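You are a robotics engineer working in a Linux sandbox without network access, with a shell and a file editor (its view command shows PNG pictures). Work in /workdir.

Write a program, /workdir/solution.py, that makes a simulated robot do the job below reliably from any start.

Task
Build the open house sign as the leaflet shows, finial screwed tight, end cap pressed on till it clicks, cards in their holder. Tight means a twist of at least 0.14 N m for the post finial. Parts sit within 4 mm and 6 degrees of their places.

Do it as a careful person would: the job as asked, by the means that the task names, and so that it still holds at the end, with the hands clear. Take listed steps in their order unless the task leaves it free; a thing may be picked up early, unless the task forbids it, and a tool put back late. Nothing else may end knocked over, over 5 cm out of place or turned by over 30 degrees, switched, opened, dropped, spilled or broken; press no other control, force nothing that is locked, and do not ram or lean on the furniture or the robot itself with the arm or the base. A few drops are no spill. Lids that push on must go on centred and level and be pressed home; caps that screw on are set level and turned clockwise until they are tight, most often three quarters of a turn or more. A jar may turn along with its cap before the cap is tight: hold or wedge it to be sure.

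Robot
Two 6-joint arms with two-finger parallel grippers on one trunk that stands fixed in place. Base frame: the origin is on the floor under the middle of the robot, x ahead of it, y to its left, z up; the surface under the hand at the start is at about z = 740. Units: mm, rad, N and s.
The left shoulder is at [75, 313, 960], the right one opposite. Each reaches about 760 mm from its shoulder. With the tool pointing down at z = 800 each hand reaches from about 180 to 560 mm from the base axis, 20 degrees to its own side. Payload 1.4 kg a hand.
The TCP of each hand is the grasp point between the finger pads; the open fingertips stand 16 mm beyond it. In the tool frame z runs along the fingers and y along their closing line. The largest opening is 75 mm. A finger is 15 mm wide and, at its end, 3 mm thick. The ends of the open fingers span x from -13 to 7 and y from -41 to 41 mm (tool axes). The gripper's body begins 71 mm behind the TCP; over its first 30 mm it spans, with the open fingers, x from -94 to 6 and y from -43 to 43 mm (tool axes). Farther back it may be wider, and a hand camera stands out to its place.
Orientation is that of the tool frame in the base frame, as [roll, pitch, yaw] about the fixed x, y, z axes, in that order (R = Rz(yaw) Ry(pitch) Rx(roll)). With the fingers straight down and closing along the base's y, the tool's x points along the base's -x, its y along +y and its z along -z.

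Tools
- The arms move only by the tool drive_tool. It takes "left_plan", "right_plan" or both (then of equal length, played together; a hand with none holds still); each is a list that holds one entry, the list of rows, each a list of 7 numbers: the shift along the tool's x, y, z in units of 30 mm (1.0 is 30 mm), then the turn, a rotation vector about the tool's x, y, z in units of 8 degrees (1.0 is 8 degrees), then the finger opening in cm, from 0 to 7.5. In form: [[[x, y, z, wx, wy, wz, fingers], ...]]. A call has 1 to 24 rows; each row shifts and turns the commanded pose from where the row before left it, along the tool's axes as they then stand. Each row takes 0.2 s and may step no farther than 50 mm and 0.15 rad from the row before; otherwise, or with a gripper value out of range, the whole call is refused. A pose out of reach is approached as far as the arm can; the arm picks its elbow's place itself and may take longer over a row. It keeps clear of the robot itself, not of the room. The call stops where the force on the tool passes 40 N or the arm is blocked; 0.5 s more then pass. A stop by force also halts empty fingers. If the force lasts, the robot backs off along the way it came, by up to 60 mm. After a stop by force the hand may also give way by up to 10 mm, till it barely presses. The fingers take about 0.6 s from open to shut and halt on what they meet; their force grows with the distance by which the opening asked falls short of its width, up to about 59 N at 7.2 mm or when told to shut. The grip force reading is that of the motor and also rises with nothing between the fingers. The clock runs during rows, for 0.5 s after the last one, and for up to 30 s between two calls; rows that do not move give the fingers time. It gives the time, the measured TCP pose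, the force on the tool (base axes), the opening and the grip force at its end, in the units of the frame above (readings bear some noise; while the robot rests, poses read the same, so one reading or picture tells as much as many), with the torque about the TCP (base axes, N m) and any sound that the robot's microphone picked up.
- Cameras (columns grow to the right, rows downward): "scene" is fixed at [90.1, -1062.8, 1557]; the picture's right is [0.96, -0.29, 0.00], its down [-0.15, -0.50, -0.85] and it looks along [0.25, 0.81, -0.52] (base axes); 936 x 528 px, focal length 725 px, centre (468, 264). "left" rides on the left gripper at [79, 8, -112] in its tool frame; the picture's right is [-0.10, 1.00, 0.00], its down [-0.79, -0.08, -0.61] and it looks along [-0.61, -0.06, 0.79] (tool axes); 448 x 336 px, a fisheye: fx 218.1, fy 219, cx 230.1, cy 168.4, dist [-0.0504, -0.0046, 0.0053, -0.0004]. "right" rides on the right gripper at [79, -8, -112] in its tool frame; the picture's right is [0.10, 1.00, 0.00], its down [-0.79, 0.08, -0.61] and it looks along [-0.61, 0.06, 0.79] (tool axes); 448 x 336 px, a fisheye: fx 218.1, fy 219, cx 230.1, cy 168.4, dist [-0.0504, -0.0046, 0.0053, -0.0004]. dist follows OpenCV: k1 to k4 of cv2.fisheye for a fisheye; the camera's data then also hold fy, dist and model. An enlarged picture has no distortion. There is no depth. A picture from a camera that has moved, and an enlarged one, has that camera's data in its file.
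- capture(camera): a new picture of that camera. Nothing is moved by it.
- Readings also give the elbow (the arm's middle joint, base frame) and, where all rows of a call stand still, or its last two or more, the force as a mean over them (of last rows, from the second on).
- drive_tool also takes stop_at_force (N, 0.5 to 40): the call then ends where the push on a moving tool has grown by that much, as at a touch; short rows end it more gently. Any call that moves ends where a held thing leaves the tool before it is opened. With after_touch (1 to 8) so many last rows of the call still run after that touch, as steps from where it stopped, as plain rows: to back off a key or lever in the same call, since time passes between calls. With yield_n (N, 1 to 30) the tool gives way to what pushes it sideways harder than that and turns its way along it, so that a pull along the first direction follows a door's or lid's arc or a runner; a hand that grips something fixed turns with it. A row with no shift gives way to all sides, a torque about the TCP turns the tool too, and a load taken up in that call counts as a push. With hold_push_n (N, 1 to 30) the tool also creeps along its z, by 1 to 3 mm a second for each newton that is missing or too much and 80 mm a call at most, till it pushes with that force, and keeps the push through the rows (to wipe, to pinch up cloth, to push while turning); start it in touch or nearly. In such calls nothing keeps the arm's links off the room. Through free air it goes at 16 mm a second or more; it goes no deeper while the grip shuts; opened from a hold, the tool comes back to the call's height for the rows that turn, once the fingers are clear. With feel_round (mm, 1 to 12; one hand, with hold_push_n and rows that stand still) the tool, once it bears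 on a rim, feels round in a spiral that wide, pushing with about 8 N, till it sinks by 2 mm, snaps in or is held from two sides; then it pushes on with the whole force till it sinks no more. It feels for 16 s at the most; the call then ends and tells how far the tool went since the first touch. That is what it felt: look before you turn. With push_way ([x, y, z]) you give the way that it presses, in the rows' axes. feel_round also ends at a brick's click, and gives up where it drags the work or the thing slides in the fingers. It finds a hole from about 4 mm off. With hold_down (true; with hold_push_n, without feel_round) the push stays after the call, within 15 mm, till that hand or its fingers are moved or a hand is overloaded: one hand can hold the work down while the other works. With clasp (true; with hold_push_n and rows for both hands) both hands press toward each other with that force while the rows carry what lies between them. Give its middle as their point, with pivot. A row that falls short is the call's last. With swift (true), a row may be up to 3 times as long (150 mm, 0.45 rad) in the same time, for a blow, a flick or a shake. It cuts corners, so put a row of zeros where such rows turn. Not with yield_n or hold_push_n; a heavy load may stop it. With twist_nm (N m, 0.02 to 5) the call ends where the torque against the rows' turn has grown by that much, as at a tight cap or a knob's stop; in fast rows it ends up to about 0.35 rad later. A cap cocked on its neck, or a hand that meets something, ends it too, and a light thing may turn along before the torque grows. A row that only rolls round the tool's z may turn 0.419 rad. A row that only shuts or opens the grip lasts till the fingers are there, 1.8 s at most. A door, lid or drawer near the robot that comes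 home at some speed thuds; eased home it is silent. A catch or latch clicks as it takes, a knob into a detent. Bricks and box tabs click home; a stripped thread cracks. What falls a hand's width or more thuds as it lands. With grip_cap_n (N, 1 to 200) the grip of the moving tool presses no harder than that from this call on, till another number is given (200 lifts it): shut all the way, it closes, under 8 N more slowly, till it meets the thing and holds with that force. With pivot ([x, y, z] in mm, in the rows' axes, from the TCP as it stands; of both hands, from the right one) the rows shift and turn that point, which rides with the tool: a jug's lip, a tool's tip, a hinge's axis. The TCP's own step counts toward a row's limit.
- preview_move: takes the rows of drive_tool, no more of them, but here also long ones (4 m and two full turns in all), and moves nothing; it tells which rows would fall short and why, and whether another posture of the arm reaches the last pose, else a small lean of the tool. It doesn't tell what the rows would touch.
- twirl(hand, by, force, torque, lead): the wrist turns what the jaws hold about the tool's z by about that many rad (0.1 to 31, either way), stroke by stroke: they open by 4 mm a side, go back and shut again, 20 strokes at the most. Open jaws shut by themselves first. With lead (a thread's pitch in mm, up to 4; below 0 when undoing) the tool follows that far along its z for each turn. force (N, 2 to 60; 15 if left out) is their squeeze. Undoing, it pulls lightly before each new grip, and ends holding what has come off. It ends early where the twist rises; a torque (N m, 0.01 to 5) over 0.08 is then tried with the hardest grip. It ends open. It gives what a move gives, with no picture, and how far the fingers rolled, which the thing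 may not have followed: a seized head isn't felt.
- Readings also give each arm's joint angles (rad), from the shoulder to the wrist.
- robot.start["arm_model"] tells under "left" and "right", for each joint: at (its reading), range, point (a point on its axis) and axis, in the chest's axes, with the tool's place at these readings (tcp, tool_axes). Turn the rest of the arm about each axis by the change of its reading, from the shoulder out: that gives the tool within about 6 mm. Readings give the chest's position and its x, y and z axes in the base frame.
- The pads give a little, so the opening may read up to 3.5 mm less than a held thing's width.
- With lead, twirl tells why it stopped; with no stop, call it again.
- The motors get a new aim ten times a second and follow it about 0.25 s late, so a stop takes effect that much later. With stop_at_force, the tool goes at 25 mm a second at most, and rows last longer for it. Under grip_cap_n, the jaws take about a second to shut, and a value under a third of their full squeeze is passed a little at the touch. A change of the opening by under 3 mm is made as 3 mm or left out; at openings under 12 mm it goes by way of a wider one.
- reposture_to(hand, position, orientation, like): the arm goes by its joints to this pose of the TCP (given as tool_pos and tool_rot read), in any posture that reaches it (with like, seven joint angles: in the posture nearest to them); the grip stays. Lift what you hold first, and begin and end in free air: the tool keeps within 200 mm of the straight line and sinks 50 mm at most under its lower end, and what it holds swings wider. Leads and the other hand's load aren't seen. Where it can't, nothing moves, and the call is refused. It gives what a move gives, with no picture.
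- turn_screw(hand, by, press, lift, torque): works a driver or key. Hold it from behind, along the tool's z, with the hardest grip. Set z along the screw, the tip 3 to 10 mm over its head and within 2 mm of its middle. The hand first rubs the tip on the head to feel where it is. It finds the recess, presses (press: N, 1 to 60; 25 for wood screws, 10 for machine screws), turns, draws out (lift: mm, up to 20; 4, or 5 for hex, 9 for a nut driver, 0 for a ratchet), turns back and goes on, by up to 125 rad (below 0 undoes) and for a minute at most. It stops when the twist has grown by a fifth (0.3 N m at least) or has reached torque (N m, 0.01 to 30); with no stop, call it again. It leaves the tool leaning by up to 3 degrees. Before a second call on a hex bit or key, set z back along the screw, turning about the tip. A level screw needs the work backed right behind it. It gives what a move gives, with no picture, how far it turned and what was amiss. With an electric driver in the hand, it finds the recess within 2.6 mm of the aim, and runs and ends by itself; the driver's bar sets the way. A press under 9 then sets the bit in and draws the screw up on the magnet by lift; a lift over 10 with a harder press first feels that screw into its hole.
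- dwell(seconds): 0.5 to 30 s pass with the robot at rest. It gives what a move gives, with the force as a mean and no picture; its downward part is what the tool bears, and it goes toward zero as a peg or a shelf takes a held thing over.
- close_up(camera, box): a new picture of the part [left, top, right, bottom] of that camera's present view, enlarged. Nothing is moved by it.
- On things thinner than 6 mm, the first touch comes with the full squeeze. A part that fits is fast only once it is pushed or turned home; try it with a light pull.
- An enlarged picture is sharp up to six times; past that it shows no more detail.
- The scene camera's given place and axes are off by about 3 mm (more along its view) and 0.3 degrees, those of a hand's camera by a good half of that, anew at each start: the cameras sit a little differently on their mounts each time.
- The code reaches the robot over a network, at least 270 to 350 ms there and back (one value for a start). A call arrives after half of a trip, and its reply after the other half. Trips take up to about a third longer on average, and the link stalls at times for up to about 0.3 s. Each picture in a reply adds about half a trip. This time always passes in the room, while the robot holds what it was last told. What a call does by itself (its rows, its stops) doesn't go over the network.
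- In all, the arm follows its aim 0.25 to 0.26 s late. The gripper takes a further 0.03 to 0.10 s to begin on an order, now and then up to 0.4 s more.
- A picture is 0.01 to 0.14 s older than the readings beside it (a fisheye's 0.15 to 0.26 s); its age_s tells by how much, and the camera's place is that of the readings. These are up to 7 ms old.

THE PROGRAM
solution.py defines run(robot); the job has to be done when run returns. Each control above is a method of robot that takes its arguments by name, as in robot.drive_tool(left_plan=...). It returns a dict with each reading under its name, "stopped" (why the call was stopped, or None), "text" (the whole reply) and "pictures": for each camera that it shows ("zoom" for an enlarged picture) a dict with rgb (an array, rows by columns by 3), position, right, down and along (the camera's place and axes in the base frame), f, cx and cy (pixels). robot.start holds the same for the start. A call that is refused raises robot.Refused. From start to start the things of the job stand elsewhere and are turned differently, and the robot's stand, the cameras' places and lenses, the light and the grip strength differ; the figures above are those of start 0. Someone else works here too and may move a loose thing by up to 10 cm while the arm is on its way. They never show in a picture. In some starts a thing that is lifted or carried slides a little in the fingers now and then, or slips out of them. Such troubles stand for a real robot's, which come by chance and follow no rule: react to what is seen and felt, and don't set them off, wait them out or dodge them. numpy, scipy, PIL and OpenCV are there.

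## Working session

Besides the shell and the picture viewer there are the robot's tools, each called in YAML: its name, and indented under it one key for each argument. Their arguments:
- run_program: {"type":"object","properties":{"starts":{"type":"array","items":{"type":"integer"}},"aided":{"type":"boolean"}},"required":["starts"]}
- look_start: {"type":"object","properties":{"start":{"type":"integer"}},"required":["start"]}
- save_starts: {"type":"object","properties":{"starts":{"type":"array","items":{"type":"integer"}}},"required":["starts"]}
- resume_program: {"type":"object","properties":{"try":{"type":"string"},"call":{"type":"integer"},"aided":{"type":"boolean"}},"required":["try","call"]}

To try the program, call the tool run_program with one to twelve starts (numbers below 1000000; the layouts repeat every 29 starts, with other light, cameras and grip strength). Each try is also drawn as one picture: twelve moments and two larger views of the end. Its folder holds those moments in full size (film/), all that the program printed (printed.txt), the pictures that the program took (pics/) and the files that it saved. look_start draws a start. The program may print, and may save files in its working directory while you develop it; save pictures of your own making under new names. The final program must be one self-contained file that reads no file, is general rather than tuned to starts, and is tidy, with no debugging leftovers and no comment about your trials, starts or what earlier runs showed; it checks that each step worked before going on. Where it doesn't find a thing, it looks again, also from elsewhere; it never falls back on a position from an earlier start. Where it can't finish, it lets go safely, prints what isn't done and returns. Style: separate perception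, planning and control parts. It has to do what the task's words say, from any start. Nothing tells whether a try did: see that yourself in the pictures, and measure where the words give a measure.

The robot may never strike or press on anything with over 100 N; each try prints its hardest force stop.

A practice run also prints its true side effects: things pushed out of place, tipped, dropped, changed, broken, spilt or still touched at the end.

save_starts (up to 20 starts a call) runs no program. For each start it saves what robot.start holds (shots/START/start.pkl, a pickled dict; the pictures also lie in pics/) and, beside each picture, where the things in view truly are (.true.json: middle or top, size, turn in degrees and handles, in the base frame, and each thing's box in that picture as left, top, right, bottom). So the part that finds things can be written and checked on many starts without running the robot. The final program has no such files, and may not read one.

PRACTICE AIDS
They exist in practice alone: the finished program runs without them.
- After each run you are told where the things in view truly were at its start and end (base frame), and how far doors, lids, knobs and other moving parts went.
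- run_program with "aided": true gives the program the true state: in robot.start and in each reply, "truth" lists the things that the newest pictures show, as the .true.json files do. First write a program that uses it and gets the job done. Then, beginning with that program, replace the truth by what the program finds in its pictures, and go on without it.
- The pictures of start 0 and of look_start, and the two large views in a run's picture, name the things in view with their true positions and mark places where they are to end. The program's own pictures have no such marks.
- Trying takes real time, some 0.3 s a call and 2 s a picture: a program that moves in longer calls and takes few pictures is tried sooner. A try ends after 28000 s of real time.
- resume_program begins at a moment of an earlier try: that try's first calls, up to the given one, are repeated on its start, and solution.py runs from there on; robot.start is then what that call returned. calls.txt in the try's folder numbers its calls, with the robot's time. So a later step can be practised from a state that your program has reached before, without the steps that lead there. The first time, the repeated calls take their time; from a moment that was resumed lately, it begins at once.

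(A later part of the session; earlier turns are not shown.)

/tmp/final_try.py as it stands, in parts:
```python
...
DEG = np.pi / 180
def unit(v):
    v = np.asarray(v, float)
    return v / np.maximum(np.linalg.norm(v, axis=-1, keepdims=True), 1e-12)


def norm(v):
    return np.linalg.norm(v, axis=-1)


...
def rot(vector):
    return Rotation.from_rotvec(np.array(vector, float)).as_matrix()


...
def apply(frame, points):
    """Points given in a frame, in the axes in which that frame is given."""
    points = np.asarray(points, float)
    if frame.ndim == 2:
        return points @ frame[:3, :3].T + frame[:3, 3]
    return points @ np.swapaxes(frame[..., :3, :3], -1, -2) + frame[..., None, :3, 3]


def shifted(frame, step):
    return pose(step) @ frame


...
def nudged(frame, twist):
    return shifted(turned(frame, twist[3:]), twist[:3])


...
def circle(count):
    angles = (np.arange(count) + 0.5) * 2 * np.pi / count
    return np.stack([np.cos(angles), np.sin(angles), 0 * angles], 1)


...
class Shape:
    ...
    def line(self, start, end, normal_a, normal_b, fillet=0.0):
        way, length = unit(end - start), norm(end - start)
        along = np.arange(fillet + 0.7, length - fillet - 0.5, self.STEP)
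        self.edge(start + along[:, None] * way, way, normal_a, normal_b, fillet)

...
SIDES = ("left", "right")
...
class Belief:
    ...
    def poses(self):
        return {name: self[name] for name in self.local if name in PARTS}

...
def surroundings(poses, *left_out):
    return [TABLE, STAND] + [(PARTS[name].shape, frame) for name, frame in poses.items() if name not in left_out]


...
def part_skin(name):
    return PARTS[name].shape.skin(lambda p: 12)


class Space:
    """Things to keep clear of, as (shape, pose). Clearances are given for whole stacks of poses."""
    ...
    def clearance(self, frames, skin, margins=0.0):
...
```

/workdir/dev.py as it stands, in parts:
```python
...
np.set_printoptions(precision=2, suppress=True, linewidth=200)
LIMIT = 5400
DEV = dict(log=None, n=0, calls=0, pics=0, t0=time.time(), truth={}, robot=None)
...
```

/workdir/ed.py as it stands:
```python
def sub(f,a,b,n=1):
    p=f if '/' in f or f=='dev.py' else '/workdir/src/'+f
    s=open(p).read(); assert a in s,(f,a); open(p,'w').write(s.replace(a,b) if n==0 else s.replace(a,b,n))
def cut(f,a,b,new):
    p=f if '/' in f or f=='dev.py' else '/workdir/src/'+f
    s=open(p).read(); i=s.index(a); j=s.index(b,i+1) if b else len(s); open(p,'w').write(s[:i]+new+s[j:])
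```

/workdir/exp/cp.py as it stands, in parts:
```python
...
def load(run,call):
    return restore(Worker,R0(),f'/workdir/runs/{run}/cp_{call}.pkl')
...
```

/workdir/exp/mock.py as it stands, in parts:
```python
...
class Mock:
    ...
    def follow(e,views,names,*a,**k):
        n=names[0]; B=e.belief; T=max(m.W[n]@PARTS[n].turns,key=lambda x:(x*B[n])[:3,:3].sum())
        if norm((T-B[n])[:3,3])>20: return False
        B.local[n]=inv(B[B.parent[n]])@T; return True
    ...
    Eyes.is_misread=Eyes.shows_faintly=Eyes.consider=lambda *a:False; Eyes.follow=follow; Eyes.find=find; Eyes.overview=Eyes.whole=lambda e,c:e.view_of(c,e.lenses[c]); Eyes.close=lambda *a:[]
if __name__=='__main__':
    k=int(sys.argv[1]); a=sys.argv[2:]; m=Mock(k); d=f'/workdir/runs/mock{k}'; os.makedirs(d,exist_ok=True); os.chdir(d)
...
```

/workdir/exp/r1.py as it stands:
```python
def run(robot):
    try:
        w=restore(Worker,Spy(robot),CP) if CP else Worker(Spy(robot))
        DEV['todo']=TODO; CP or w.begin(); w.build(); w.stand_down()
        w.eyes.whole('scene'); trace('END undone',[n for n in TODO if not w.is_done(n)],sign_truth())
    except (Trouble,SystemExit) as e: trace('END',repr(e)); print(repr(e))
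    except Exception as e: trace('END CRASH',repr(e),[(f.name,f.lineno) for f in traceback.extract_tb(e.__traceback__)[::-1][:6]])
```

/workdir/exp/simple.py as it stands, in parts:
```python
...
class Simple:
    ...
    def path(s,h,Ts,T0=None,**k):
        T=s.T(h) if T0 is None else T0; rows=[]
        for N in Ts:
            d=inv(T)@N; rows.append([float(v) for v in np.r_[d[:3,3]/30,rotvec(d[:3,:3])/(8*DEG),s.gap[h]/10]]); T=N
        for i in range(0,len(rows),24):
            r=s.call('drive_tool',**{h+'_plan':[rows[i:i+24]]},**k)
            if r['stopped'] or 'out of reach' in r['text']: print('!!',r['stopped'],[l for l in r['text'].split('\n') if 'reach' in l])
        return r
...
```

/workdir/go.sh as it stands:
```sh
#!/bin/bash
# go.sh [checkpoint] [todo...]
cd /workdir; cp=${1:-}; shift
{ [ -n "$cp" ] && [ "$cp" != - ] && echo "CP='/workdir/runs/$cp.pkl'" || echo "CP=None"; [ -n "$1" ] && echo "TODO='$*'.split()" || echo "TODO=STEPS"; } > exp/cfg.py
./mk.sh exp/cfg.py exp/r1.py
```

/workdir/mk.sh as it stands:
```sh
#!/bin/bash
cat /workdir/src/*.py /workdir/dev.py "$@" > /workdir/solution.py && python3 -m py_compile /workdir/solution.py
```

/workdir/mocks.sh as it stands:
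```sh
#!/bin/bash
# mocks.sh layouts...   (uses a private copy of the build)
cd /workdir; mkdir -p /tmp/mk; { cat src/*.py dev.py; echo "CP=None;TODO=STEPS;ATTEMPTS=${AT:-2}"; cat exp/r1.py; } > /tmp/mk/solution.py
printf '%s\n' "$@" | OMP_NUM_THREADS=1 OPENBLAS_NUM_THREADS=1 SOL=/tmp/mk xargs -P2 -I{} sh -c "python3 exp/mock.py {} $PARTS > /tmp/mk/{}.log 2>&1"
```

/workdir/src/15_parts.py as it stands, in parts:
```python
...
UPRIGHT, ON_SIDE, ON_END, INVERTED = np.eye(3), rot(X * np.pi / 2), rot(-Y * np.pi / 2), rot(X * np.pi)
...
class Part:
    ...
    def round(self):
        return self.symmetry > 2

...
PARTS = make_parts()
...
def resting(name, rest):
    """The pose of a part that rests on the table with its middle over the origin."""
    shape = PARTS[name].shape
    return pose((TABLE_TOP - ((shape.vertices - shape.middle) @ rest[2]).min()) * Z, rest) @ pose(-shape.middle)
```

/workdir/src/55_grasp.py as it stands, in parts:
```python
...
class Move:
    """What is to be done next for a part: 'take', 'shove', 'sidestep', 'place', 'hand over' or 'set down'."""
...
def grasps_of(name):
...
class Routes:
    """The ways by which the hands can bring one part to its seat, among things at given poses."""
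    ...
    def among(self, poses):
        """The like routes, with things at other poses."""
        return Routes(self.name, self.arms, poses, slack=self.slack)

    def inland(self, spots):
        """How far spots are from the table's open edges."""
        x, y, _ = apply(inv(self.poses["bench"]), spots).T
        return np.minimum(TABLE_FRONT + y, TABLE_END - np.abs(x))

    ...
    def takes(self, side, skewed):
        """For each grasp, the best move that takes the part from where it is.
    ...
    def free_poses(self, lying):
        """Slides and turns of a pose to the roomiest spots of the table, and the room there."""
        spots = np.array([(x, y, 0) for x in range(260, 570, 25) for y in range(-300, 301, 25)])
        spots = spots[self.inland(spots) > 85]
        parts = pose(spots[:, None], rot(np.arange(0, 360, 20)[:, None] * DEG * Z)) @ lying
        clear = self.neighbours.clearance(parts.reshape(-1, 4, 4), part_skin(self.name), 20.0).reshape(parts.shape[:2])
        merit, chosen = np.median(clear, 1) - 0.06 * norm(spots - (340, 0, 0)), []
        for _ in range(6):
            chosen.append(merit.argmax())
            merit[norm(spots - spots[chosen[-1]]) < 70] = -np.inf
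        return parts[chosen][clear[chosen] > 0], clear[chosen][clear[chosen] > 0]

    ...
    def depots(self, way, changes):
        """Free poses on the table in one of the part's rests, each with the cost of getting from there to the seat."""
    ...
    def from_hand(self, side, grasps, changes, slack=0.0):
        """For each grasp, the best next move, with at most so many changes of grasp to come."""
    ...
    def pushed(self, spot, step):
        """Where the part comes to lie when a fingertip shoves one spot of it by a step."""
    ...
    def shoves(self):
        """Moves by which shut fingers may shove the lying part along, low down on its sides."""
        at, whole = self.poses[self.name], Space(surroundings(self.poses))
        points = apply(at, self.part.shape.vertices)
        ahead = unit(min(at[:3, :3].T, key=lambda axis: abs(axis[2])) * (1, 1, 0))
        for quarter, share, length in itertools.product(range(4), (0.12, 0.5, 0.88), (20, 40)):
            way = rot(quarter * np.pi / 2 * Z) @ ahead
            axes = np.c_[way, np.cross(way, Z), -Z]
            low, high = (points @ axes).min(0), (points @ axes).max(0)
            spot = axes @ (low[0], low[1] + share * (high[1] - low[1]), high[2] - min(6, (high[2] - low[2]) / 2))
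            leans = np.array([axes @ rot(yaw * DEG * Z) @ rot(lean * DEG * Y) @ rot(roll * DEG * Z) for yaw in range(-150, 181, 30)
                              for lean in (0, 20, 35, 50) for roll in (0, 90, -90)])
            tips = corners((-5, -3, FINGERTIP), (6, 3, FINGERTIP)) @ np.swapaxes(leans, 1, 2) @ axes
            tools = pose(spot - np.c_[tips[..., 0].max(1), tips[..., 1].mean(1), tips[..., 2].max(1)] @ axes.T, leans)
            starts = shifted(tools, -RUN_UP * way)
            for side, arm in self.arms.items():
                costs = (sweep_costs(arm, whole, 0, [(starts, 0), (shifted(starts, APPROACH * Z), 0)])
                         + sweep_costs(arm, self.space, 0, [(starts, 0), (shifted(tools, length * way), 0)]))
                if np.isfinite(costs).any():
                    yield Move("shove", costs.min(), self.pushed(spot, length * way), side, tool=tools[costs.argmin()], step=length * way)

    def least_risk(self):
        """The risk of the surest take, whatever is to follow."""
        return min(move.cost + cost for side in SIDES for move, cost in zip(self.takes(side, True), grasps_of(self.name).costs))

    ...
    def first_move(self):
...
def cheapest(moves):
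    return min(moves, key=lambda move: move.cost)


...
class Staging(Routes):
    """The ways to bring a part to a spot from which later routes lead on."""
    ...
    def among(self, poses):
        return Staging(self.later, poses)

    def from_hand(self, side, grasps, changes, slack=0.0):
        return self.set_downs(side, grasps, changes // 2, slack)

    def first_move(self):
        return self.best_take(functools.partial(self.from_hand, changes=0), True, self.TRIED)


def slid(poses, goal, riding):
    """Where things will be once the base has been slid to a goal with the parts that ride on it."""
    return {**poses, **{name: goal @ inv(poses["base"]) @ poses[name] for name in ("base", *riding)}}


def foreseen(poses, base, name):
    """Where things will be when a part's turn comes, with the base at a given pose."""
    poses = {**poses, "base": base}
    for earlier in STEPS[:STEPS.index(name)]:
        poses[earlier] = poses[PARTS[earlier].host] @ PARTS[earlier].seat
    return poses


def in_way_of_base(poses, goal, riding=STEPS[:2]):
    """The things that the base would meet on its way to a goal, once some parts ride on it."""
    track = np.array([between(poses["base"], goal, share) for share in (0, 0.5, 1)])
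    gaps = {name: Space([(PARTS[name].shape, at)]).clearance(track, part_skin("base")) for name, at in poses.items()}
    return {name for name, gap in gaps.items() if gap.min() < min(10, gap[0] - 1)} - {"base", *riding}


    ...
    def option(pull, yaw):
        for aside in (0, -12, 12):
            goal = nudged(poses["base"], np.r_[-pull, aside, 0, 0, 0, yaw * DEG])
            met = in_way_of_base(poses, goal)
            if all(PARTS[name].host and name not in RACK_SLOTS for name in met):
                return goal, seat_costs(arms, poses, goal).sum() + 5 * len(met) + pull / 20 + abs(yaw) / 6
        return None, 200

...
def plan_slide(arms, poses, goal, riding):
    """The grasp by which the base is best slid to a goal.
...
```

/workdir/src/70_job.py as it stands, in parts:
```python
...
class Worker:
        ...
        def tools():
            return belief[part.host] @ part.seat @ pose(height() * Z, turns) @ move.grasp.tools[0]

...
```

```bash
cd /workdir; kill -- -$(cat /tmp/bash_jobs.1000/5c563e6441de/pid); tail -5 runs/mock9/trace.txt | cut -c1-200; ls runs/mock9/cp_*; cat exp/cp.py | head -40
```

```text
173 242s released at -5.6 4.35 1.27
175 242s SIGN {'post': '-0.0/0.0'} true 
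175 242s checkpoint post place
175 242s PLACED post -0.0 0.0 0.0
175 242s checkpoint post installed
runs/mock9/cp_106.pkl
runs/mock9/cp_108.pkl
runs/mock9/cp_115.pkl
runs/mock9/cp_116.pkl
runs/mock9/cp_119.pkl
runs/mock9/cp_122.pkl
runs/mock9/cp_124.pkl
runs/mock9/cp_13.pkl
runs/mock9/cp_130.pkl
runs/mock9/cp_131.pkl
runs/mock9/cp_134.pkl
runs/mock9/cp_138.pkl
runs/mock9/cp_143.pkl
runs/mock9/cp_149.pkl
runs/mock9/cp_150.pkl
runs/mock9/cp_151.pkl
runs/mock9/cp_154.pkl
runs/mock9/cp_161.pkl
runs/mock9/cp_164.pkl
runs/mock9/cp_169.pkl
runs/mock9/cp_175.pkl
runs/mock9/cp_177.pkl
runs/mock9/cp_180.pkl
runs/mock9/cp_181.pkl
runs/mock9/cp_183.pkl
runs/mock9/cp_187.pkl
runs/mock9/cp_188.pkl
runs/mock9/cp_189.pkl
runs/mock9/cp_190.pkl
runs/mock9/cp_195.pkl
runs/mock9/cp_200.pkl
runs/mock9/cp_207.pkl
runs/mock9/cp_21.pkl
runs/mock9/cp_211.pkl
runs/mock9/cp_213.pkl
runs/mock9/cp_216.pkl
runs/mock9/cp_220.pkl
runs/mock9/cp_223.pkl
runs/mock9/cp_229.pkl
runs/mock9/cp_230.pkl
runs/mock9/cp_232.pkl
runs/mock9/cp_237.pkl
runs/mock9/cp_239.pkl
runs/mock9/cp_242.pkl
runs/mock9/cp_244.pkl
runs/mock9/cp_247.pkl
runs/mock9/cp_250.pkl
runs/mock9/cp_251.pkl
runs/mock9/cp_252.pkl
runs/mock9/cp_254.pkl
runs/mock9/cp_258.pkl
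runs/mock9/cp_264.pkl
runs/mock9/cp_265.pkl
runs/mock9/cp_269.pkl
runs/mock9/cp_271.pkl
runs/mock9/cp_274.pkl
runs/mock9/cp_283.pkl
runs/mock9/cp_29.pkl
runs/mock9/cp_301.pkl
runs/mock9/cp_308.pkl
runs/mock9/cp_310.pkl
runs/mock9/cp_318.pkl
runs/mock9/cp_321.pkl
runs/mock9/cp_330.pkl
runs/mock9/cp_331.pkl
runs/mock9/cp_333.pkl
runs/mock9/cp_338.pkl
runs/mock9/cp_345.pkl
runs/mock9/cp_348.pkl
runs/mock9/cp_350.pkl
runs/mock9/cp_358.pkl
runs/mock9/cp_359.pkl
runs/mock9/cp_36.pkl
runs/mock9/cp_360.pkl
runs/mock9/cp_362.pkl
runs/mock9/cp_367.pkl
runs/mock9/cp_368.pkl
runs/mock9/cp_37.pkl
runs/mock9/cp_370.pkl
runs/mock9/cp_372.pkl
runs/mock9/cp_375.pkl
runs/mock9/cp_376.pkl
runs/mock9/cp_377.pkl
runs/mock9/cp_382.pkl
runs/mock9/cp_384.pkl
runs/mock9/cp_386.pkl
runs/mock9/cp_388.pkl
runs/mock9/cp_389.pkl
runs/mock9/cp_396.pkl
runs/mock9/cp_419.pkl
runs/mock9/cp_422.pkl
runs/mock9/cp_43.pkl
runs/mock9/cp_432.pkl
runs/mock9/cp_436.pkl
runs/mock9/cp_45.pkl
runs/mock9/cp_46.pkl
runs/mock9/cp_463.pkl
runs/mock9/cp_470.pkl
runs/mock9/cp_474.pkl
runs/mock9/cp_48.pkl
runs/mock9/cp_484.pkl
runs/mock9/cp_491.pkl
runs/mock9/cp_493.pkl
runs/mock9/cp_503.pkl
runs/mock9/cp_506.pkl
runs/mock9/cp_52.pkl
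runs/mock9/cp_58.pkl
runs/mock9/cp_59.pkl
runs/mock9/cp_60.pkl
runs/mock9/cp_66.pkl
runs/mock9/cp_67.pkl
runs/mock9/cp_74.pkl
runs/mock9/cp_75.pkl
runs/mock9/cp_76.pkl
runs/mock9/cp_79.pkl
runs/mock9/cp_82.pkl
runs/mock9/cp_90.pkl
runs/mock9/cp_91.pkl
runs/mock9/cp_98.pkl
import sys,pickle,glob,re,os; sys.path.insert(0,'/workdir')
import solution as S
from solution import *
class R0:
    class Refused(Exception): pass
def load(run,call):
    return restore(Worker,R0(),f'/workdir/runs/{run}/cp_{call}.pkl')
import json
from PIL import Image
def pic(run,call):
    calls=[int(l.split()[0]) for l in open(f'/workdir/runs/{run}/calls.txt') if 'capture' in l or 'close_up' in l]
    fs=sorted(glob.glob(f'/workdir/runs/{run}/pics/*.png'),key=lambda f:int(os.path.basename(f).split('_')[0]))
    f=fs[len(fs)-len(calls)+calls.index(call)]
    return {**json.load(open(f[:-3]+'json')),'rgb':np.array(Image.open(f).convert('RGB'))}
def show(B,views,names,out='/workdir/v/a.png',sc=.6):
    cv2.imwrite(out,cv2.resize(np.hstack([overlay(B,v,names) for v in views])[...,::-1],None,fx=sc,fy=sc,interpolation=cv2.INTER_AREA))
def views_at(w,run,call,cams):
    return [w.eyes.view_of(c,Picture(pic(run,call+k),np.median(w.eyes.tones[c],0))) for k,c in enumerate(cams)]
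def last_views(w,run,call):
    kinds={int(l.split()[0]):l.split()[3] for l in open(f'/workdir/runs/{run}/calls.txt') if l.split()[0].isdigit()}
    out=[]
    while kinds[call] in('capture','close_up'):
        d=pic(run,call); c=min(('scene',*SIDES),key=lambda c:norm(w.belief[c+' camera'][:3,3]-d['position']))
        out.insert(0,w.eyes.view_of(c,Picture(d,np.median(w.eyes.tones[c],0)))); call-=1
    return out
def pose_arms(w,run,calls):
    """sets the joints from whole pictures: calls={side:call}"""
    st=S.DEV['start']
    for side,c in calls.items():
        arm=Kinematics(side,st); mount=inv(arm.tool(arm.angles(st[f'{side}_joint angles'])))@camera_pose(st['pictures'][side])
        w.belief.q[side]=arm.solve(camera_pose(pic(run,c))@inv(mount))[0]; w.belief.gap[side]=75; w.belief.put(side,pose(),spread(1.5,.4),side+' arm')
    w.belief.follow_joints()
def case(run,n):
    w=load(run,min(int(f.split('_')[-1][:-4]) for f in glob.glob(f'/workdir/runs/{run}/cp_*')))
    name,b,vs=pickle.load(open(f'/workdir/runs/{run}/case_{n}.pkl','rb')); views=[]
    for s,f in b.pop('arms').items(): w.belief.arms[s].flaws=f
    vars(w.belief).update(b)
    for c,d in vs:
        p=Picture.__new__(Picture); vars(p).update(d,rgb=cv2.imdecode(d['rgb'],1).astype('f4')); views.append(w.eyes.view_of(c.split()[0],p))
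    return w,name,views
```

```bash
cd /workdir; grep -E "checkpoint" runs/mock9/trace.txt | cut -c1-80 | sed -n 10,20p; cat /tmp/mk/9.log | tail; cat > exp/t1.py <<'E'
import sys; sys.path.insert(0,'/workdir/exp')
from cp import *
import time, faulthandler; faulthandler.dump_traceback_later(200,exit=True)
os.chdir('/tmp')
w=load('mock9',int(sys.argv[1])); B=w.belief; poses=B.poses(); name='holder'
print(apply(poses[name],PARTS[name].shape.middle), B.parent[name], w.base_home is not None)
base=nudged(w.base_home if w.base_home is not None else B['base'],np.r_[-21,0,0,0,0,-6*DEG])
for slack in (0,2):
    later=Routes(name,B.arms,foreseen(poses,base,name),surroundings(poses,name),slack); R=Staging(later,poses)
    t=time.time(); mv=later.first_move(); print('wait',mv.cost,mv.risk,time.time()-t)
    mv=R.first_move(); print(slack,mv.side,mv.cost,mv.risk,R.least_risk(),time.time()-t)
    for side in SIDES:
        tk=R.takes(side,True); c=np.array([m.cost for m in tk]); ch=np.flatnonzero(np.isfinite(c)); g=grasps_of(name)
        if len(ch): print(side,[(round(c[k]+g.costs[k],1),g.widths[k],round(m.cost,1)) for k,m in zip(ch,R.from_hand(side,g[ch],0))][:30])
E
(OMP_NUM_THREADS=1 python3 exp/t1.py 108 > /tmp/a9 2>&1 & OMP_NUM_THREADS=1 python3 exp/t1.py 175 > /tmp/a16 2>&1; wait; cat /tmp/a9 /tmp/a16 | sed 's/np.float64//g')
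```

```text
82 115s checkpoint post take
91 117s checkpoint post set down
108 120s checkpoint holder sidestep
116 168s checkpoint holder shove
124 223s checkpoint holder shove
150 239s checkpoint post take
161 242s checkpoint post hand over
164 242s checkpoint post lined up
175 242s checkpoint post place
175 242s checkpoint post installed
[697.  48. 754.] None True
wait inf inf 4.132508754730225
0 None inf inf 17.609500349570776 7.080291271209717
left [((31.6), (5.5), inf), ((33.3), (5.5), inf), ((30.7), (5.5), inf), ((31.1), (5.5), inf), ((32.3), (5.5), inf), ((29.4), (5.5), inf), ((31.7), (5.5), inf), ((31.7), (5.5), inf), ((38.4), (5.5), inf), ((29.5), (5.5), inf), ((30.5), (5.5), inf), ((33.4), (5.5), inf), ((29.9), (5.5), inf), ((32.3), (5.5), inf), ((30.3), (5.5), inf), ((32.4), (5.5), inf), ((33.6), (5.5), inf), ((27.9), (5.5), inf), ((28.1), (5.5), inf), ((31.6), (5.5), inf), ((32.4), (5.5), inf), ((27.4), (5.5), inf), ((27.4), (5.5), inf), ((31.0), (5.5), inf), ((32.5), (5.5), inf), ((28.2), (5.5), inf), ((27.8), (5.5), inf), ((30.7), (5.5), inf), ((30.2), (5.5), inf), ((30.4), (5.5), inf)]
right [((17.6), (26.0), inf), ((17.6), (26.0), inf), ((35.5), (5.5), inf), ((36.9), (5.5), inf), ((34.1), (5.5), inf), ((35.1), (5.5), inf), ((36.5), (5.5), inf), ((36.9), (5.5), inf), ((35.5), (5.5), inf), ((36.5), (5.5), inf), ((35.1), (5.5), inf), ((34.1), (5.5), inf)]
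wait inf inf 3.7240421772003174
2 None inf inf 17.22841107775579 6.702439546585083
left [((30.8), (5.5), inf), ((32.3), (5.5), inf), ((29.6), (5.5), inf), ((30.3), (5.5), inf), ((31.5), (5.5), inf), ((28.8), (5.5), inf), ((31.2), (5.5), inf), ((31.0), (5.5), inf), ((36.9), (5.5), inf), ((29.0), (5.5), inf), ((29.8), (5.5), inf), ((32.6), (5.5), inf), ((29.3), (5.5), inf), ((31.7), (5.5), inf), ((29.8), (5.5), inf), ((31.8), (5.5), inf), ((32.8), (5.5), inf), ((27.2), (5.5), inf), ((27.2), (5.5), inf), ((31.0), (5.5), inf), ((31.8), (5.5), inf), ((26.8), (5.5), inf), ((26.9), (5.5), inf), ((30.3), (5.5), inf), ((31.9), (5.5), inf), ((27.7), (5.5), inf), ((27.4), (5.5), inf), ((30.1), (5.5), inf), ((29.4), (5.5), inf), ((29.6), (5.5), inf)]
right [((17.2), (26.0), inf), ((17.2), (26.0), inf), ((39.0), (5.5), inf), ((34.0), (5.5), inf), ((34.0), (5.5), inf), ((35.7), (5.5), inf), ((32.3), (5.5), inf), ((33.5), (5.5), inf), ((35.3), (5.5), inf), ((39.0), (5.5), inf), ((35.7), (5.5), inf), ((34.0), (5.5), inf), ((34.0), (5.5), inf), ((35.3), (5.5), inf), ((33.5), (5.5), inf), ((32.3), (5.5), inf)]
[442.73 -61.74 791.  ] None False
wait 11.545745024766923 0.6126795608138033 9.428571939468384
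0 None inf inf 0.03261900799435395 21.58807921409607
left [((6.8), (26.0), inf), ((7.2), (26.0), inf), ((8.0), (26.0), inf), ((10.2), (26.0), inf), ((13.1), (26.0), inf), ((7.3), (26.0), inf), ((7.5), (26.0), inf), ((8.5), (26.0), inf), ((10.7), (26.0), inf), ((13.7), (26.0), inf), ((8.4), (26.0), inf), ((8.4), (26.0), inf), ((9.4), (26.0), inf), ((11.5), (26.0), inf), ((14.7), (26.0), inf), ((9.5), (26.0), inf), ((8.6), (26.0), inf), ((10.2), (26.0), inf), ((7.7), (26.0), inf), ((8.7), (26.0), inf), ((11.0), (26.0), inf), ((7.8), (26.0), inf), ((9.7), (26.0), inf), ((12.4), (26.0), inf), ((13.6), (26.0), inf), ((9.7), (26.0), inf), ((8.9), (26.0), inf), ((10.9), (26.0), inf), ((13.9), (26.0), inf), ((11.7), (26.0), inf)]
right [((2.2), (26.0), inf), ((0.6), (26.0), inf), ((0.6), (26.0), inf), ((0.6), (26.0), inf), ((0.6), (26.0), inf), ((0.6), (26.0), inf), ((0.7), (26.0), inf), ((2.4), (26.0), inf), ((8.2), (26.0), inf), ((12.0), (26.0), inf), ((2.2), (26.0), inf), ((1.0), (26.0), inf), ((1.0), (26.0), inf), ((1.0), (26.0), inf), ((1.0), (26.0), inf), ((1.0), (26.0), inf), ((1.1), (26.0), inf), ((3.3), (26.0), inf), ((8.5), (26.0), (17.5)), ((13.2), (26.0), (11.1)), ((2.7), (26.0), inf), ((1.9), (26.0), inf), ((1.9), (26.0), inf), ((1.9), (26.0), inf), ((1.9), (26.0), inf), ((1.9), (26.0), inf), ((2.0), (26.0), inf), ((4.7), (26.0), inf), ((9.2), (26.0), (15.3)), ((13.4), (26.0), (10.6))]
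wait 10.719269804185757 0.6120871059618155 10.060414791107178
2 None inf inf 0.03261900799435395 23.73045063018799
left [((6.5), (26.0), inf), ((7.2), (26.0), inf), ((7.9), (26.0), inf), ((10.1), (26.0), inf), ((13.1), (26.0), inf), ((7.1), (26.0), inf), ((7.5), (26.0), inf), ((8.4), (26.0), inf), ((10.7), (26.0), inf), ((13.7), (26.0), inf), ((8.3), (26.0), inf), ((8.4), (26.0), inf), ((9.4), (26.0), inf), ((11.5), (26.0), inf), ((14.7), (26.0), inf), ((8.0), (26.0), inf), ((8.4), (26.0), inf), ((10.2), (26.0), inf), ((7.2), (26.0), inf), ((8.7), (26.0), inf), ((11.0), (26.0), inf), ((7.6), (26.0), inf), ((9.7), (26.0), inf), ((12.4), (26.0), inf), ((11.6), (26.0), inf), ((8.7), (26.0), inf), ((8.2), (26.0), inf), ((10.3), (26.0), inf), ((13.1), (26.0), inf), ((15.4), (26.0), inf)]
right [((2.2), (26.0), inf), ((0.6), (26.0), inf), ((0.6), (26.0), inf), ((0.6), (26.0), inf), ((0.6), (26.0), inf), ((0.6), (26.0), inf), ((0.7), (26.0), inf), ((2.4), (26.0), inf), ((7.9), (26.0), inf), ((11.9), (26.0), (11.6)), ((2.2), (26.0), inf), ((1.0), (26.0), inf), ((1.0), (26.0), inf), ((1.0), (26.0), inf), ((1.0), (26.0), inf), ((1.0), (26.0), inf), ((1.1), (26.0), inf), ((3.3), (26.0), inf), ((8.3), (26.0), (15.3)), ((12.7), (26.0), (9.8)), ((2.7), (26.0), inf), ((1.9), (26.0), inf), ((1.9), (26.0), inf), ((1.9), (26.0), inf), ((1.9), (26.0), inf), ((1.9), (26.0), inf), ((2.0), (26.0), inf), ((4.7), (26.0), inf), ((9.1), (26.0), (14.0)), ((13.3), (26.0), (9.6))]
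```

```bash
cd /workdir; cat > exp/map.py <<'E'
import sys; sys.path.insert(0,'/workdir/exp')
from cp import *
def draw(poses,extra=(),out='/workdir/v/a.png'):
    im=np.full((600,1100,3),255,'u1'); P=lambda p:np.c_[550-p[:,1],800-p[:,0]].astype(np.int32)
    for x in range(200,801,100): cv2.line(im,(0,800-x),(1100,800-x),(230,230,230)); cv2.putText(im,str(x),(0,800-x),0,.4,(0,0,0))
    for y in range(-500,501,100): cv2.line(im,(550-y,0),(550-y,600),(230,230,230)); cv2.putText(im,str(y),(550-y,595),0,.4,(0,0,0))
    for (n,T),c in [(i,(0,0,0)) for i in poses.items()]+[(e,(0,0,255)) for e in extra]:
        if n=='bench': continue
        for h in PARTS[n].shape.hulls: cv2.polylines(im,[cv2.convexHull(P(apply(T,h)))],True,c)
        if c==(0,0,0): cv2.putText(im,n,tuple(P(apply(T,PARTS[n].shape.middle[None]))[0].tolist()),0,.45,(200,0,0))
    cv2.imwrite(out,im)
if __name__=='__main__':
    os.chdir('/tmp'); w=load(sys.argv[1],int(sys.argv[2])); B=w.belief; poses=B.poses(); name='holder'
    base=nudged(w.base_home if w.base_home is not None else B['base'],np.r_[-21,0,0,0,0,-6*DEG])
    later=Routes(name,B.arms,foreseen(poses,base,name),surroundings(poses,name),0)
    ps,cl=later.free_poses(resting(name,UPRIGHT)); d,c=later.depots(0,0); print(len(ps),len(d),c)
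    draw(poses,[(name,T) for T in d]+[('base',base)])
E
python3 exp/map.py mock9 108
```

```text
5 0 []
```

View /workdir/v/a.png

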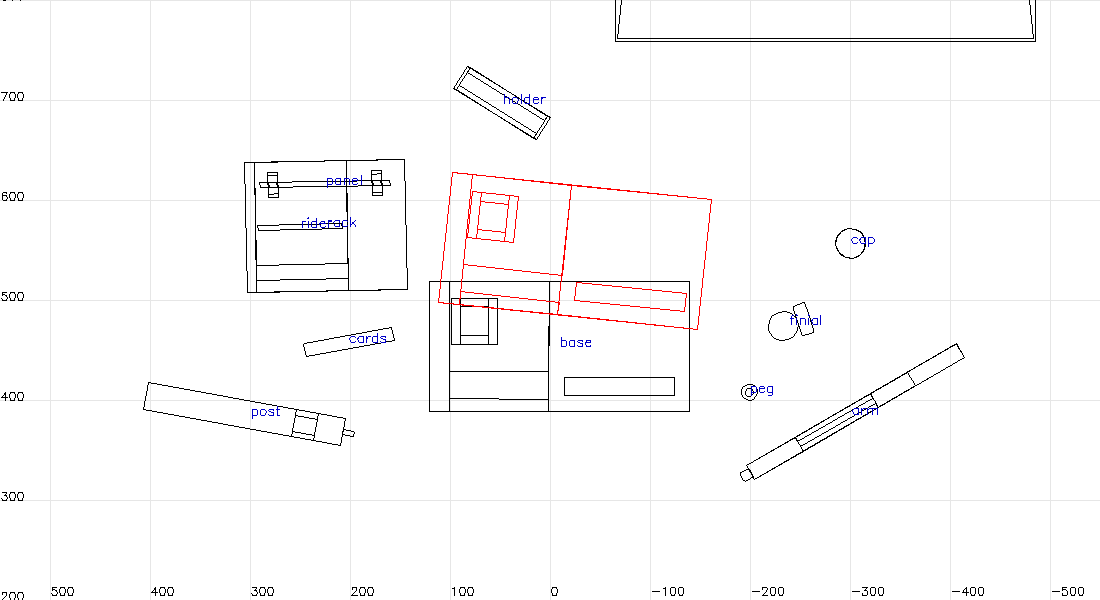

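```bash
cd /workdir; grep -n -A22 "def best_shove" old/src_051b/55_grasp.py; grep -n -A18 "def plan_move" old/src_051b/70_job.py; grep -n -B1 -A12 "def first_move" old/src_051b/55_grasp.py; grep -h "MOVE.*shove" runs/04*/trace.txt runs/05*/trace.txt | cut -c1-100 | head -30; python3 - <<'E'
import json,glob
ys=[]
for k in range(29):
    for f in glob.glob(f'/workdir/shots/{k}/pics/*.true.json'):
        j=json.load(open(f))
        for t in (j if isinstance(j,list) else j['things']):
            if 'centre' in t and 730<t['centre'][2]<800 and t['centre'][0]>200: ys.append((round(t['centre'][1]),round(t['centre'][0]),t['name'],k))
ys=sorted(set(ys)); print(ys[:8],ys[-8:])
E
```

```text
403:    def best_shove(self):
404-        """The shove after which the part is best taken; failing that, the one that brings a far part nearest."""
405-        def stretch(side, at):
406-            return norm((apply(at, self.part.shape.middle) - self.arms[side].origin)[:2])
407-
408-        moves = [Move("shove", np.inf)]
409-        for move in self.shoves():
410-            if self.neighbours.clearance(move.part[None], part_skin(self.name))[0] > 2:
411-                then = self.among({**self.poses, self.name: move.part})
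412-                far, gain = stretch(move.side, move.part), stretch(move.side, self.poses[self.name]) - stretch(move.side, move.part)
413-                onward = min(cheapest(then.takes(move.side, True)).cost, 80 - gain if far > 480 and gain > 10 else np.inf)
414-                moves.append(replace(move, cost=move.cost / 3 + onward))
415-        return cheapest(moves)
416-
417-    def best_sidestep(self, built):
418-        """A slide of the base, for a while, after which what is built of the sign no longer bars the routes."""
419-        poses, options = self.poses, []
420-        sunk = shifted(poses[self.name], -8 * Z)[None]
421-        on_base = Space([(PARTS["base"].shape, poses["base"])]).clearance(sunk, part_skin(self.name))[0] < -3
422-        for step in (*50 * circle(12), *85 * circle(12)) if "post" in built and not on_base else ():
423-            goal = shifted(poses["base"], step)
424-            if self.inland(goal[:3, 3]) > 160 and not in_way_of_base(poses, goal, built):
425-                then = self.among(slid(poses, goal, built))
655:    def plan_move(self, name, routes_with):
656-        """The next move along routes, if need be with narrower margins."""
657-        side = self.belief.parent[name]
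658-        for slack in (0.0, 2.0):
659-            routes = routes_with(slack)
660-            move = routes.next_move(side, self.grasp_in(side)) if side else routes.first_move()
661-            if np.isfinite(move.cost):
662-                break
663-        else:
664-            move = routes.any_set_down(side, self.grasp_in(side)) if side else routes.last_resort(self.built)
665-        trace("MOVE", name, move.kind, side or move.side, move.cost, slack or "", "staging" * isinstance(routes, Staging))
666-        return move
667-
668-    def make_move(self, name, move):
669-        if not np.isfinite(move.cost):
670-            raise Trouble(f"no way is found to bring the {name} to its place")
671-        if side := self.belief.parent[name]:
672-            {"place": self.place, "hand over": self.hand_over, "set down": self.set_down}[move.kind](name, side, move)
673-        else:
435-
436:    def first_move(self):
437-        best = Move("take", np.inf)
438-        for changes, skewed, enough in ((0, False, 7), (0, True, 10), (1, False, 15), (1, True, 22), (2, True, 0)):
439-            take = self.best_take(functools.partial(self.from_hand, changes=changes), skewed, changes and self.TRIED)
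440-            best = cheapest([best, take])
441-            if best.cost < enough:
442-                break
443-        return best
444-
445-    def next_move(self, side, grasp):
446-        best = Move("place", np.inf)
447-        for changes in range(3):
448-            best = cheapest([best, *self.from_hand(side, grasp, changes, slack=2.0)])
--
479-
480:    def first_move(self):
481-        move = self.best_take(functools.partial(self.from_hand, changes=0), True, self.TRIED)
482-        return move if move.cost < self.RASH else Move("take", np.inf)
483-
484-
485-def slid(poses, goal, riding):
486-    """Where things will be once the base has been slid to a goal with the parts that ride on it."""
487-    return {**poses, **{name: goal @ inv(poses["base"]) @ poses[name] for name in ("base", *riding)}}
488-
489-
490-def foreseen(poses, base, name):
491-    """Where things will be when a part's turn comes, with the base at a given pose."""
492-    poses = {**poses, "base": base}
342 718s MOVE cards shove None inf 2.0 
370 775s MOVE cards shove None inf 2.0 
395 904s MOVE peg shove left 12.29 2.0 
425 958s MOVE peg shove left 12.23 2.0 
457 1013s MOVE peg shove left 12.25 2.0 
487 1072s MOVE peg shove left 12.14 2.0 
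514 1120s MOVE peg shove left 12.43 2.0 
544 1176s MOVE peg shove left 12.24 2.0 
106 335s MOVE rider shove None inf 2.0 
133 371s MOVE rider shove None inf 2.0 
158 421s MOVE cap shove right 1.12 2.0 
194 509s MOVE cap shove right 1.06 2.0 
229 585s MOVE cap shove right 1.06 2.0 
262 670s MOVE cap shove right 1.08 2.0 
298 754s MOVE cap shove right 1.1 2.0 
331 832s MOVE cap shove right 1.1 2.0 
366 901s MOVE cap shove right 1.1 2.0 
401 971s MOVE cap shove right 1.06 2.0 
434 1043s MOVE cap shove right 1.09 2.0 
467 1118s MOVE cap shove right 1.07 2.0 
501 1195s MOVE cap shove right 1.08 2.0 
535 1257s MOVE cap shove right 1.1 2.0 
569 1319s MOVE cap shove right 1.03 2.0 
603 1384s MOVE cap shove right 1.03 2.0 
636 1446s MOVE cap shove right 1.08 2.0 
672 1511s MOVE cap shove right 1.06 2.0 
706 1572s MOVE cap shove right 1.07 2.0 
740 1636s MOVE cap shove right 1.02 2.0 
779 1708s MOVE cap shove right 1.25 2.0 
811 1767s MOVE cap shove right 1.21 2.0 
[(-565, 358, 'post finial', 27), (-526, 390, 'card holder', 1), (-514, 423, 'arm end cap', 27), (-499, 379, 'arm end cap', 25), (-487, 599, 'arm end cap', 19), (-479, 515, 'card holder', 6), (-465, 374, 'card holder', 28), (-439, 442, 'arm end cap', 2)] [(323, 291, 'brass locking peg', 20), (323, 558, 'sign parts rack', 15), (328, 564, 'sales card pack', 28), (330, 437, 'rider strip', 20), (346, 355, 'sales card pack', 23), (348, 567, 'rider strip', 15), (385, 498, 'brass locking peg', 3), (435, 356, 'sales card pack', 15)]
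```

```bash
cd /workdir && python3 - <<'E'
from ed import *
f='src/55_grasp.py'
sub(f,"for y in range(-300, 301, 25)])","for y in range(-400, 401, 25)])")
sub(f,'''                if np.isfinite(costs).any():
                    yield Move("shove", costs.min(), self.pushed(spot, length * way), side, tool=tools[costs.argmin()], step=length * way)
''','''                if np.isfinite(costs).any():
                    move = Move("shove", 3 + costs.min() / 3, pushed, side, tool=tools[costs.argmin()], step=length * way)
                    yield move, self.among({**self.poses, self.name: pushed})
''')
sub(f,'''            leans = np.array([axes @ rot(yaw''','''            pushed = self.pushed(spot, length * way)
            if self.neighbours.clearance(pushed[None], part_skin(self.name))[0] < 2:
                continue
            leans = np.array([axes @ rot(yaw''')
sub(f,'''"""Moves by which shut fingers may shove the lying part along, low down on its sides."""''','''"""Moves by which shut fingers may shove the lying part along, low down on its sides; each with the routes after it."""''')
cut(f,"    def least_risk(self):","    def first_move(self):\n        best = Move(\"take\", np.inf)",'''    def sidesteps(self, riding):
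        """Moves that slide the base aside for a while, with the parts that ride on it; each with the routes after it.

        Loose parts that lie in the base's way are to be put aside first.
        """
        poses = self.poses
        sunk = shifted(poses[self.name], -8 * Z)[None]
        if not riding or Space([(PARTS["base"].shape, poses["base"])]).clearance(sunk, part_skin(self.name))[0] < -3:
            return
        for step in (*50 * circle(12), *90 * circle(16), *120 * circle(24)):
            goal = shifted(poses["base"], step)
            met = in_way_of_base(poses, goal, riding)
            left = {name: at for name, at in poses.items() if name not in met}
            if (self.inland(goal[:3, 3]) > 160 and all(PARTS[name].host and PARTS[name].steady and name != self.name for name in met)
                    and np.isfinite(plan_slide(self.arms, left, goal, riding).cost)):
                short_of_goal = shifted(goal, -6 * unit(step))
                yield Move("sidestep", 2 + norm(step) / 40 + len(met), goal), self.among(slid(left, short_of_goal, riding))

    def least_risk(self):
        """The risk of the surest take, whatever is to follow."""
        return min(move.cost + cost for side in SIDES for move, cost in zip(self.takes(side, True), grasps_of(self.name).costs))

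    def eased(self, take, riding):
        """A take, or rather a move that leads to a surer one; failing both, a shove that brings a far part nearer."""
        def stretch(side, at):
            return norm((apply(at, self.part.shape.middle) - self.arms[side].origin)[:2])

        shoves = list(self.shoves())
        options = [(move.cost + then.least_risk(), move, then) for move, then in (*shoves, *self.sidesteps(riding))]
        for hope, move, then in sorted(options, key=lambda option: option[0])[:6]:
            if hope < take.risk and move.cost + then.first_move().risk < take.risk:
                return move
        for move, _ in shoves:
            far, before = stretch(move.side, move.part), stretch(move.side, self.poses[self.name])
            if 480 < far < before - 10:
                take = cheapest([take, replace(move, cost=1000 + move.cost + far - before)])
        return take

''')
E
grep -n -A3 "def eased" src/55_grasp.py | head; grep -n "def first_move" src/55_grasp.py; rm -f runs/mock9/* runs/mock16/*; ./go.sh - && time PARTS="post arm peg" timeout 550 ./mocks.sh 9 16; for k in 9 16; do grep -E "MOVE|TROUBLE|END|BASE" runs/mock$k/trace.txt | cut -c1-150; done
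```

```text
442:    def eased(self, take, riding):
443-        """A take, or rather a move that leads to a surer one; failing both, a shove that brings a far part nearer."""
444-        def stretch(side, at):
445-            return norm((apply(at, self.part.shape.middle) - self.arms[side].origin)[:2])
458:    def first_move(self):
500:    def first_move(self):
13 59s BASE [-21.   0.  -6.]
13 67s MOVE cap take right 21.43 7.32  staging
21 69s MOVE cap set down right 12.35 inf  staging
29 104s MOVE holder sidestep None 9.0 inf 2.0 staging
29 107s MOVE arm take right 10.18 1.75  staging
36 109s MOVE arm set down right 8.35 inf  staging
45 113s MOVE cards take left 11.26 0.05  staging
52 114s MOVE cards set down left 11.22 inf  staging
60 120s MOVE peg take right 13.52 0.01  staging
67 122s MOVE peg set down right 13.51 inf  staging
75 126s MOVE post take left 11.33 2.16  staging
82 128s MOVE post set down left 9.02 inf  staging
108 173s MOVE holder shove right 5.9 inf  staging
116 256s MOVE holder shove left 984.71 inf 2.0 staging
144 263s MOVE post take left 10.96 1.98  
151 265s MOVE post hand over left 8.99 inf  
162 265s MOVE post place right 0.03 inf  
176 287s MOVE arm take right 10.07 2.88  
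183 288s MOVE arm hand over right 7.22 inf  
192 289s MOVE arm place left 0.16 inf  
223 314s MOVE peg take left 14.7 9.07  
232 315s MOVE peg set down left 14.03 inf  
240 317s MOVE peg take left 7.1 3.16  
248 317s MOVE peg place left 3.07 inf  
266 318s END undone [] true 
13 65s BASE [-42.   0.  -9.]
13 121s MOVE holder sidestep None 5.25 inf 2.0 staging
13 126s MOVE post take left 10.33 1.92  staging
20 128s MOVE post set down left 8.32 inf  staging
45 139s MOVE holder take right 38.71 18.21  staging
53 139s MOVE holder set down right 19.8 inf  staging
77 141s MOVE post take left 2.56 2.02  
85 141s MOVE post place left 0.55 inf  
101 152s MOVE arm take right 5.0 3.0  
109 153s MOVE arm place right 2.0 inf  
137 167s MOVE peg take left 4.75 2.28  
144 167s MOVE peg place left 1.18 inf  
163 168s END undone [] true 
real	5m18.706s
user	7m53.502s
sys	0m9.202s
```

```bash
cd /workdir; OMP_NUM_THREADS=1 python3 exp/t1.py 108 2>&1 | sed 's/np.float64//g; s/[()]//g' | cut -c1-420; python3 exp/map.py mock9 108
```

```text
[697.  48. 754.] None True
wait inf inf 3.816627025604248
0 left 37.9214016145481 27.362682023491065 17.609500349570776 6.71340799331665
left [31.6, 5.5, 10.7, 33.3, 5.5, 11.4, 30.7, 5.5, 10.6, 31.1, 5.5, 10.8, 32.3, 5.5, 10.8, 29.4, 5.5, 10.6, 31.7, 5.5, 10.8, 31.7, 5.5, 10.8, 38.4, 5.5, 10.7, 29.5, 5.5, 10.6, 30.5, 5.5, 10.6, 33.4, 5.5, 10.5, 29.9, 5.5, 10.6, 32.3, 5.5, 10.5, 30.3, 5.5, 10.6, 32.4, 5.5, 10.5, 33.6, 5.5, 10.5, 27.9, 5.5, 10.6, 28.1, 5.5, 10.6, 31.6, 5.5, 10.9, 32.4, 5.5, 10.5, 27.4, 5.5, 10.6, 27.4, 5.5, 10.6, 31.0, 5.5, 10.9, 32.5, 
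right [17.6, 26.0, inf, 17.6, 26.0, inf, 35.5, 5.5, inf, 36.9, 5.5, inf, 34.1, 5.5, inf, 35.1, 5.5, inf, 36.5, 5.5, inf, 36.9, 5.5, inf, 35.5, 5.5, inf, 36.5, 5.5, inf, 35.1, 5.5, inf, 34.1, 5.5, inf]
wait inf inf 3.5291106700897217
2 left 36.455461585465216 26.791660775355936 17.22841107775579 6.326819896697998
left [30.8, 5.5, 9.8, 32.3, 5.5, 10.5, 29.6, 5.5, 9.7, 30.3, 5.5, 9.9, 31.5, 5.5, 9.9, 28.8, 5.5, 9.7, 31.2, 5.5, 9.9, 31.0, 5.5, 9.9, 36.9, 5.5, 9.8, 29.0, 5.5, 9.7, 29.8, 5.5, 9.7, 32.6, 5.5, 9.6, 29.3, 5.5, 9.7, 31.7, 5.5, 9.6, 29.8, 5.5, 9.7, 31.8, 5.5, 9.6, 32.8, 5.5, 9.6, 27.2, 5.5, 9.7, 27.2, 5.5, 9.7, 31.0, 5.5, 10.0, 31.8, 5.5, 9.6, 26.8, 5.5, 9.7, 26.9, 5.5, 9.7, 30.3, 5.5, 10.0, 31.9, 5.5, 9.6, 27.7, 5.5, 
right [17.2, 26.0, inf, 17.2, 26.0, inf, 39.0, 5.5, inf, 34.0, 5.5, inf, 34.0, 5.5, inf, 35.7, 5.5, inf, 32.3, 5.5, inf, 33.5, 5.5, inf, 35.3, 5.5, inf, 39.0, 5.5, inf, 35.7, 5.5, inf, 34.0, 5.5, inf, 34.0, 5.5, inf, 35.3, 5.5, inf, 33.5, 5.5, inf, 32.3, 5.5, inf]
48 8 [5.85 7.1  4.45 7.14 5.85 7.1  4.45 7.14]
```

View /workdir/v/a.png

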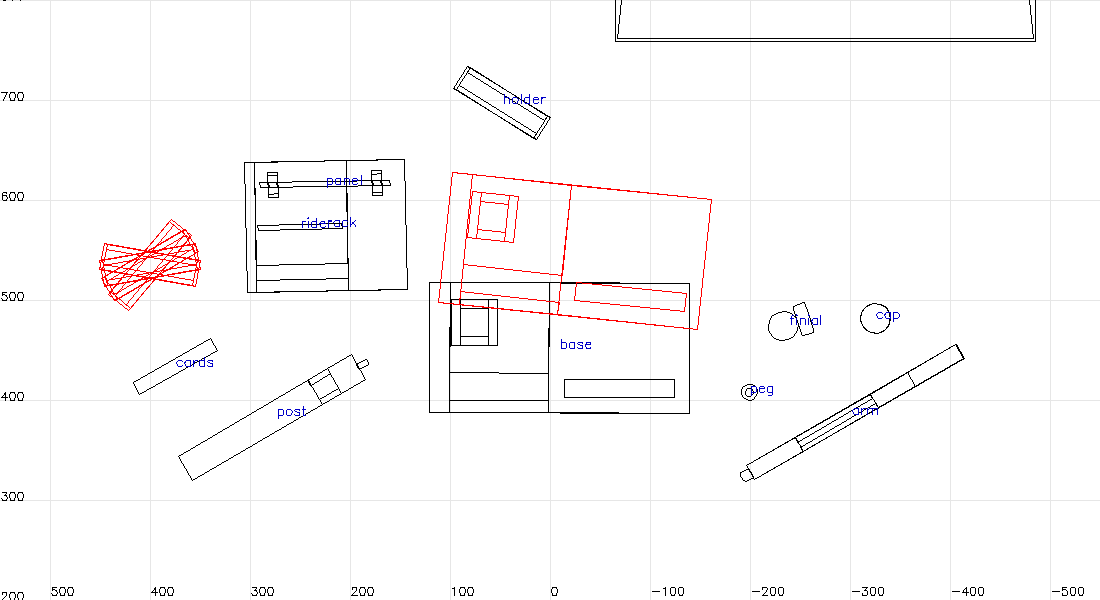

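```bash
cd /workdir; sed -i 's/^LIMIT = 5400/LIMIT = 6600/' dev.py; ./go.sh - ; cat exp/cfg.py; cp -r src old/src_054; df -h /workdir | tail -1
```

```text
CP=None
TODO=STEPS
/dev/vda        252G  2.7G   79G   4% /
```

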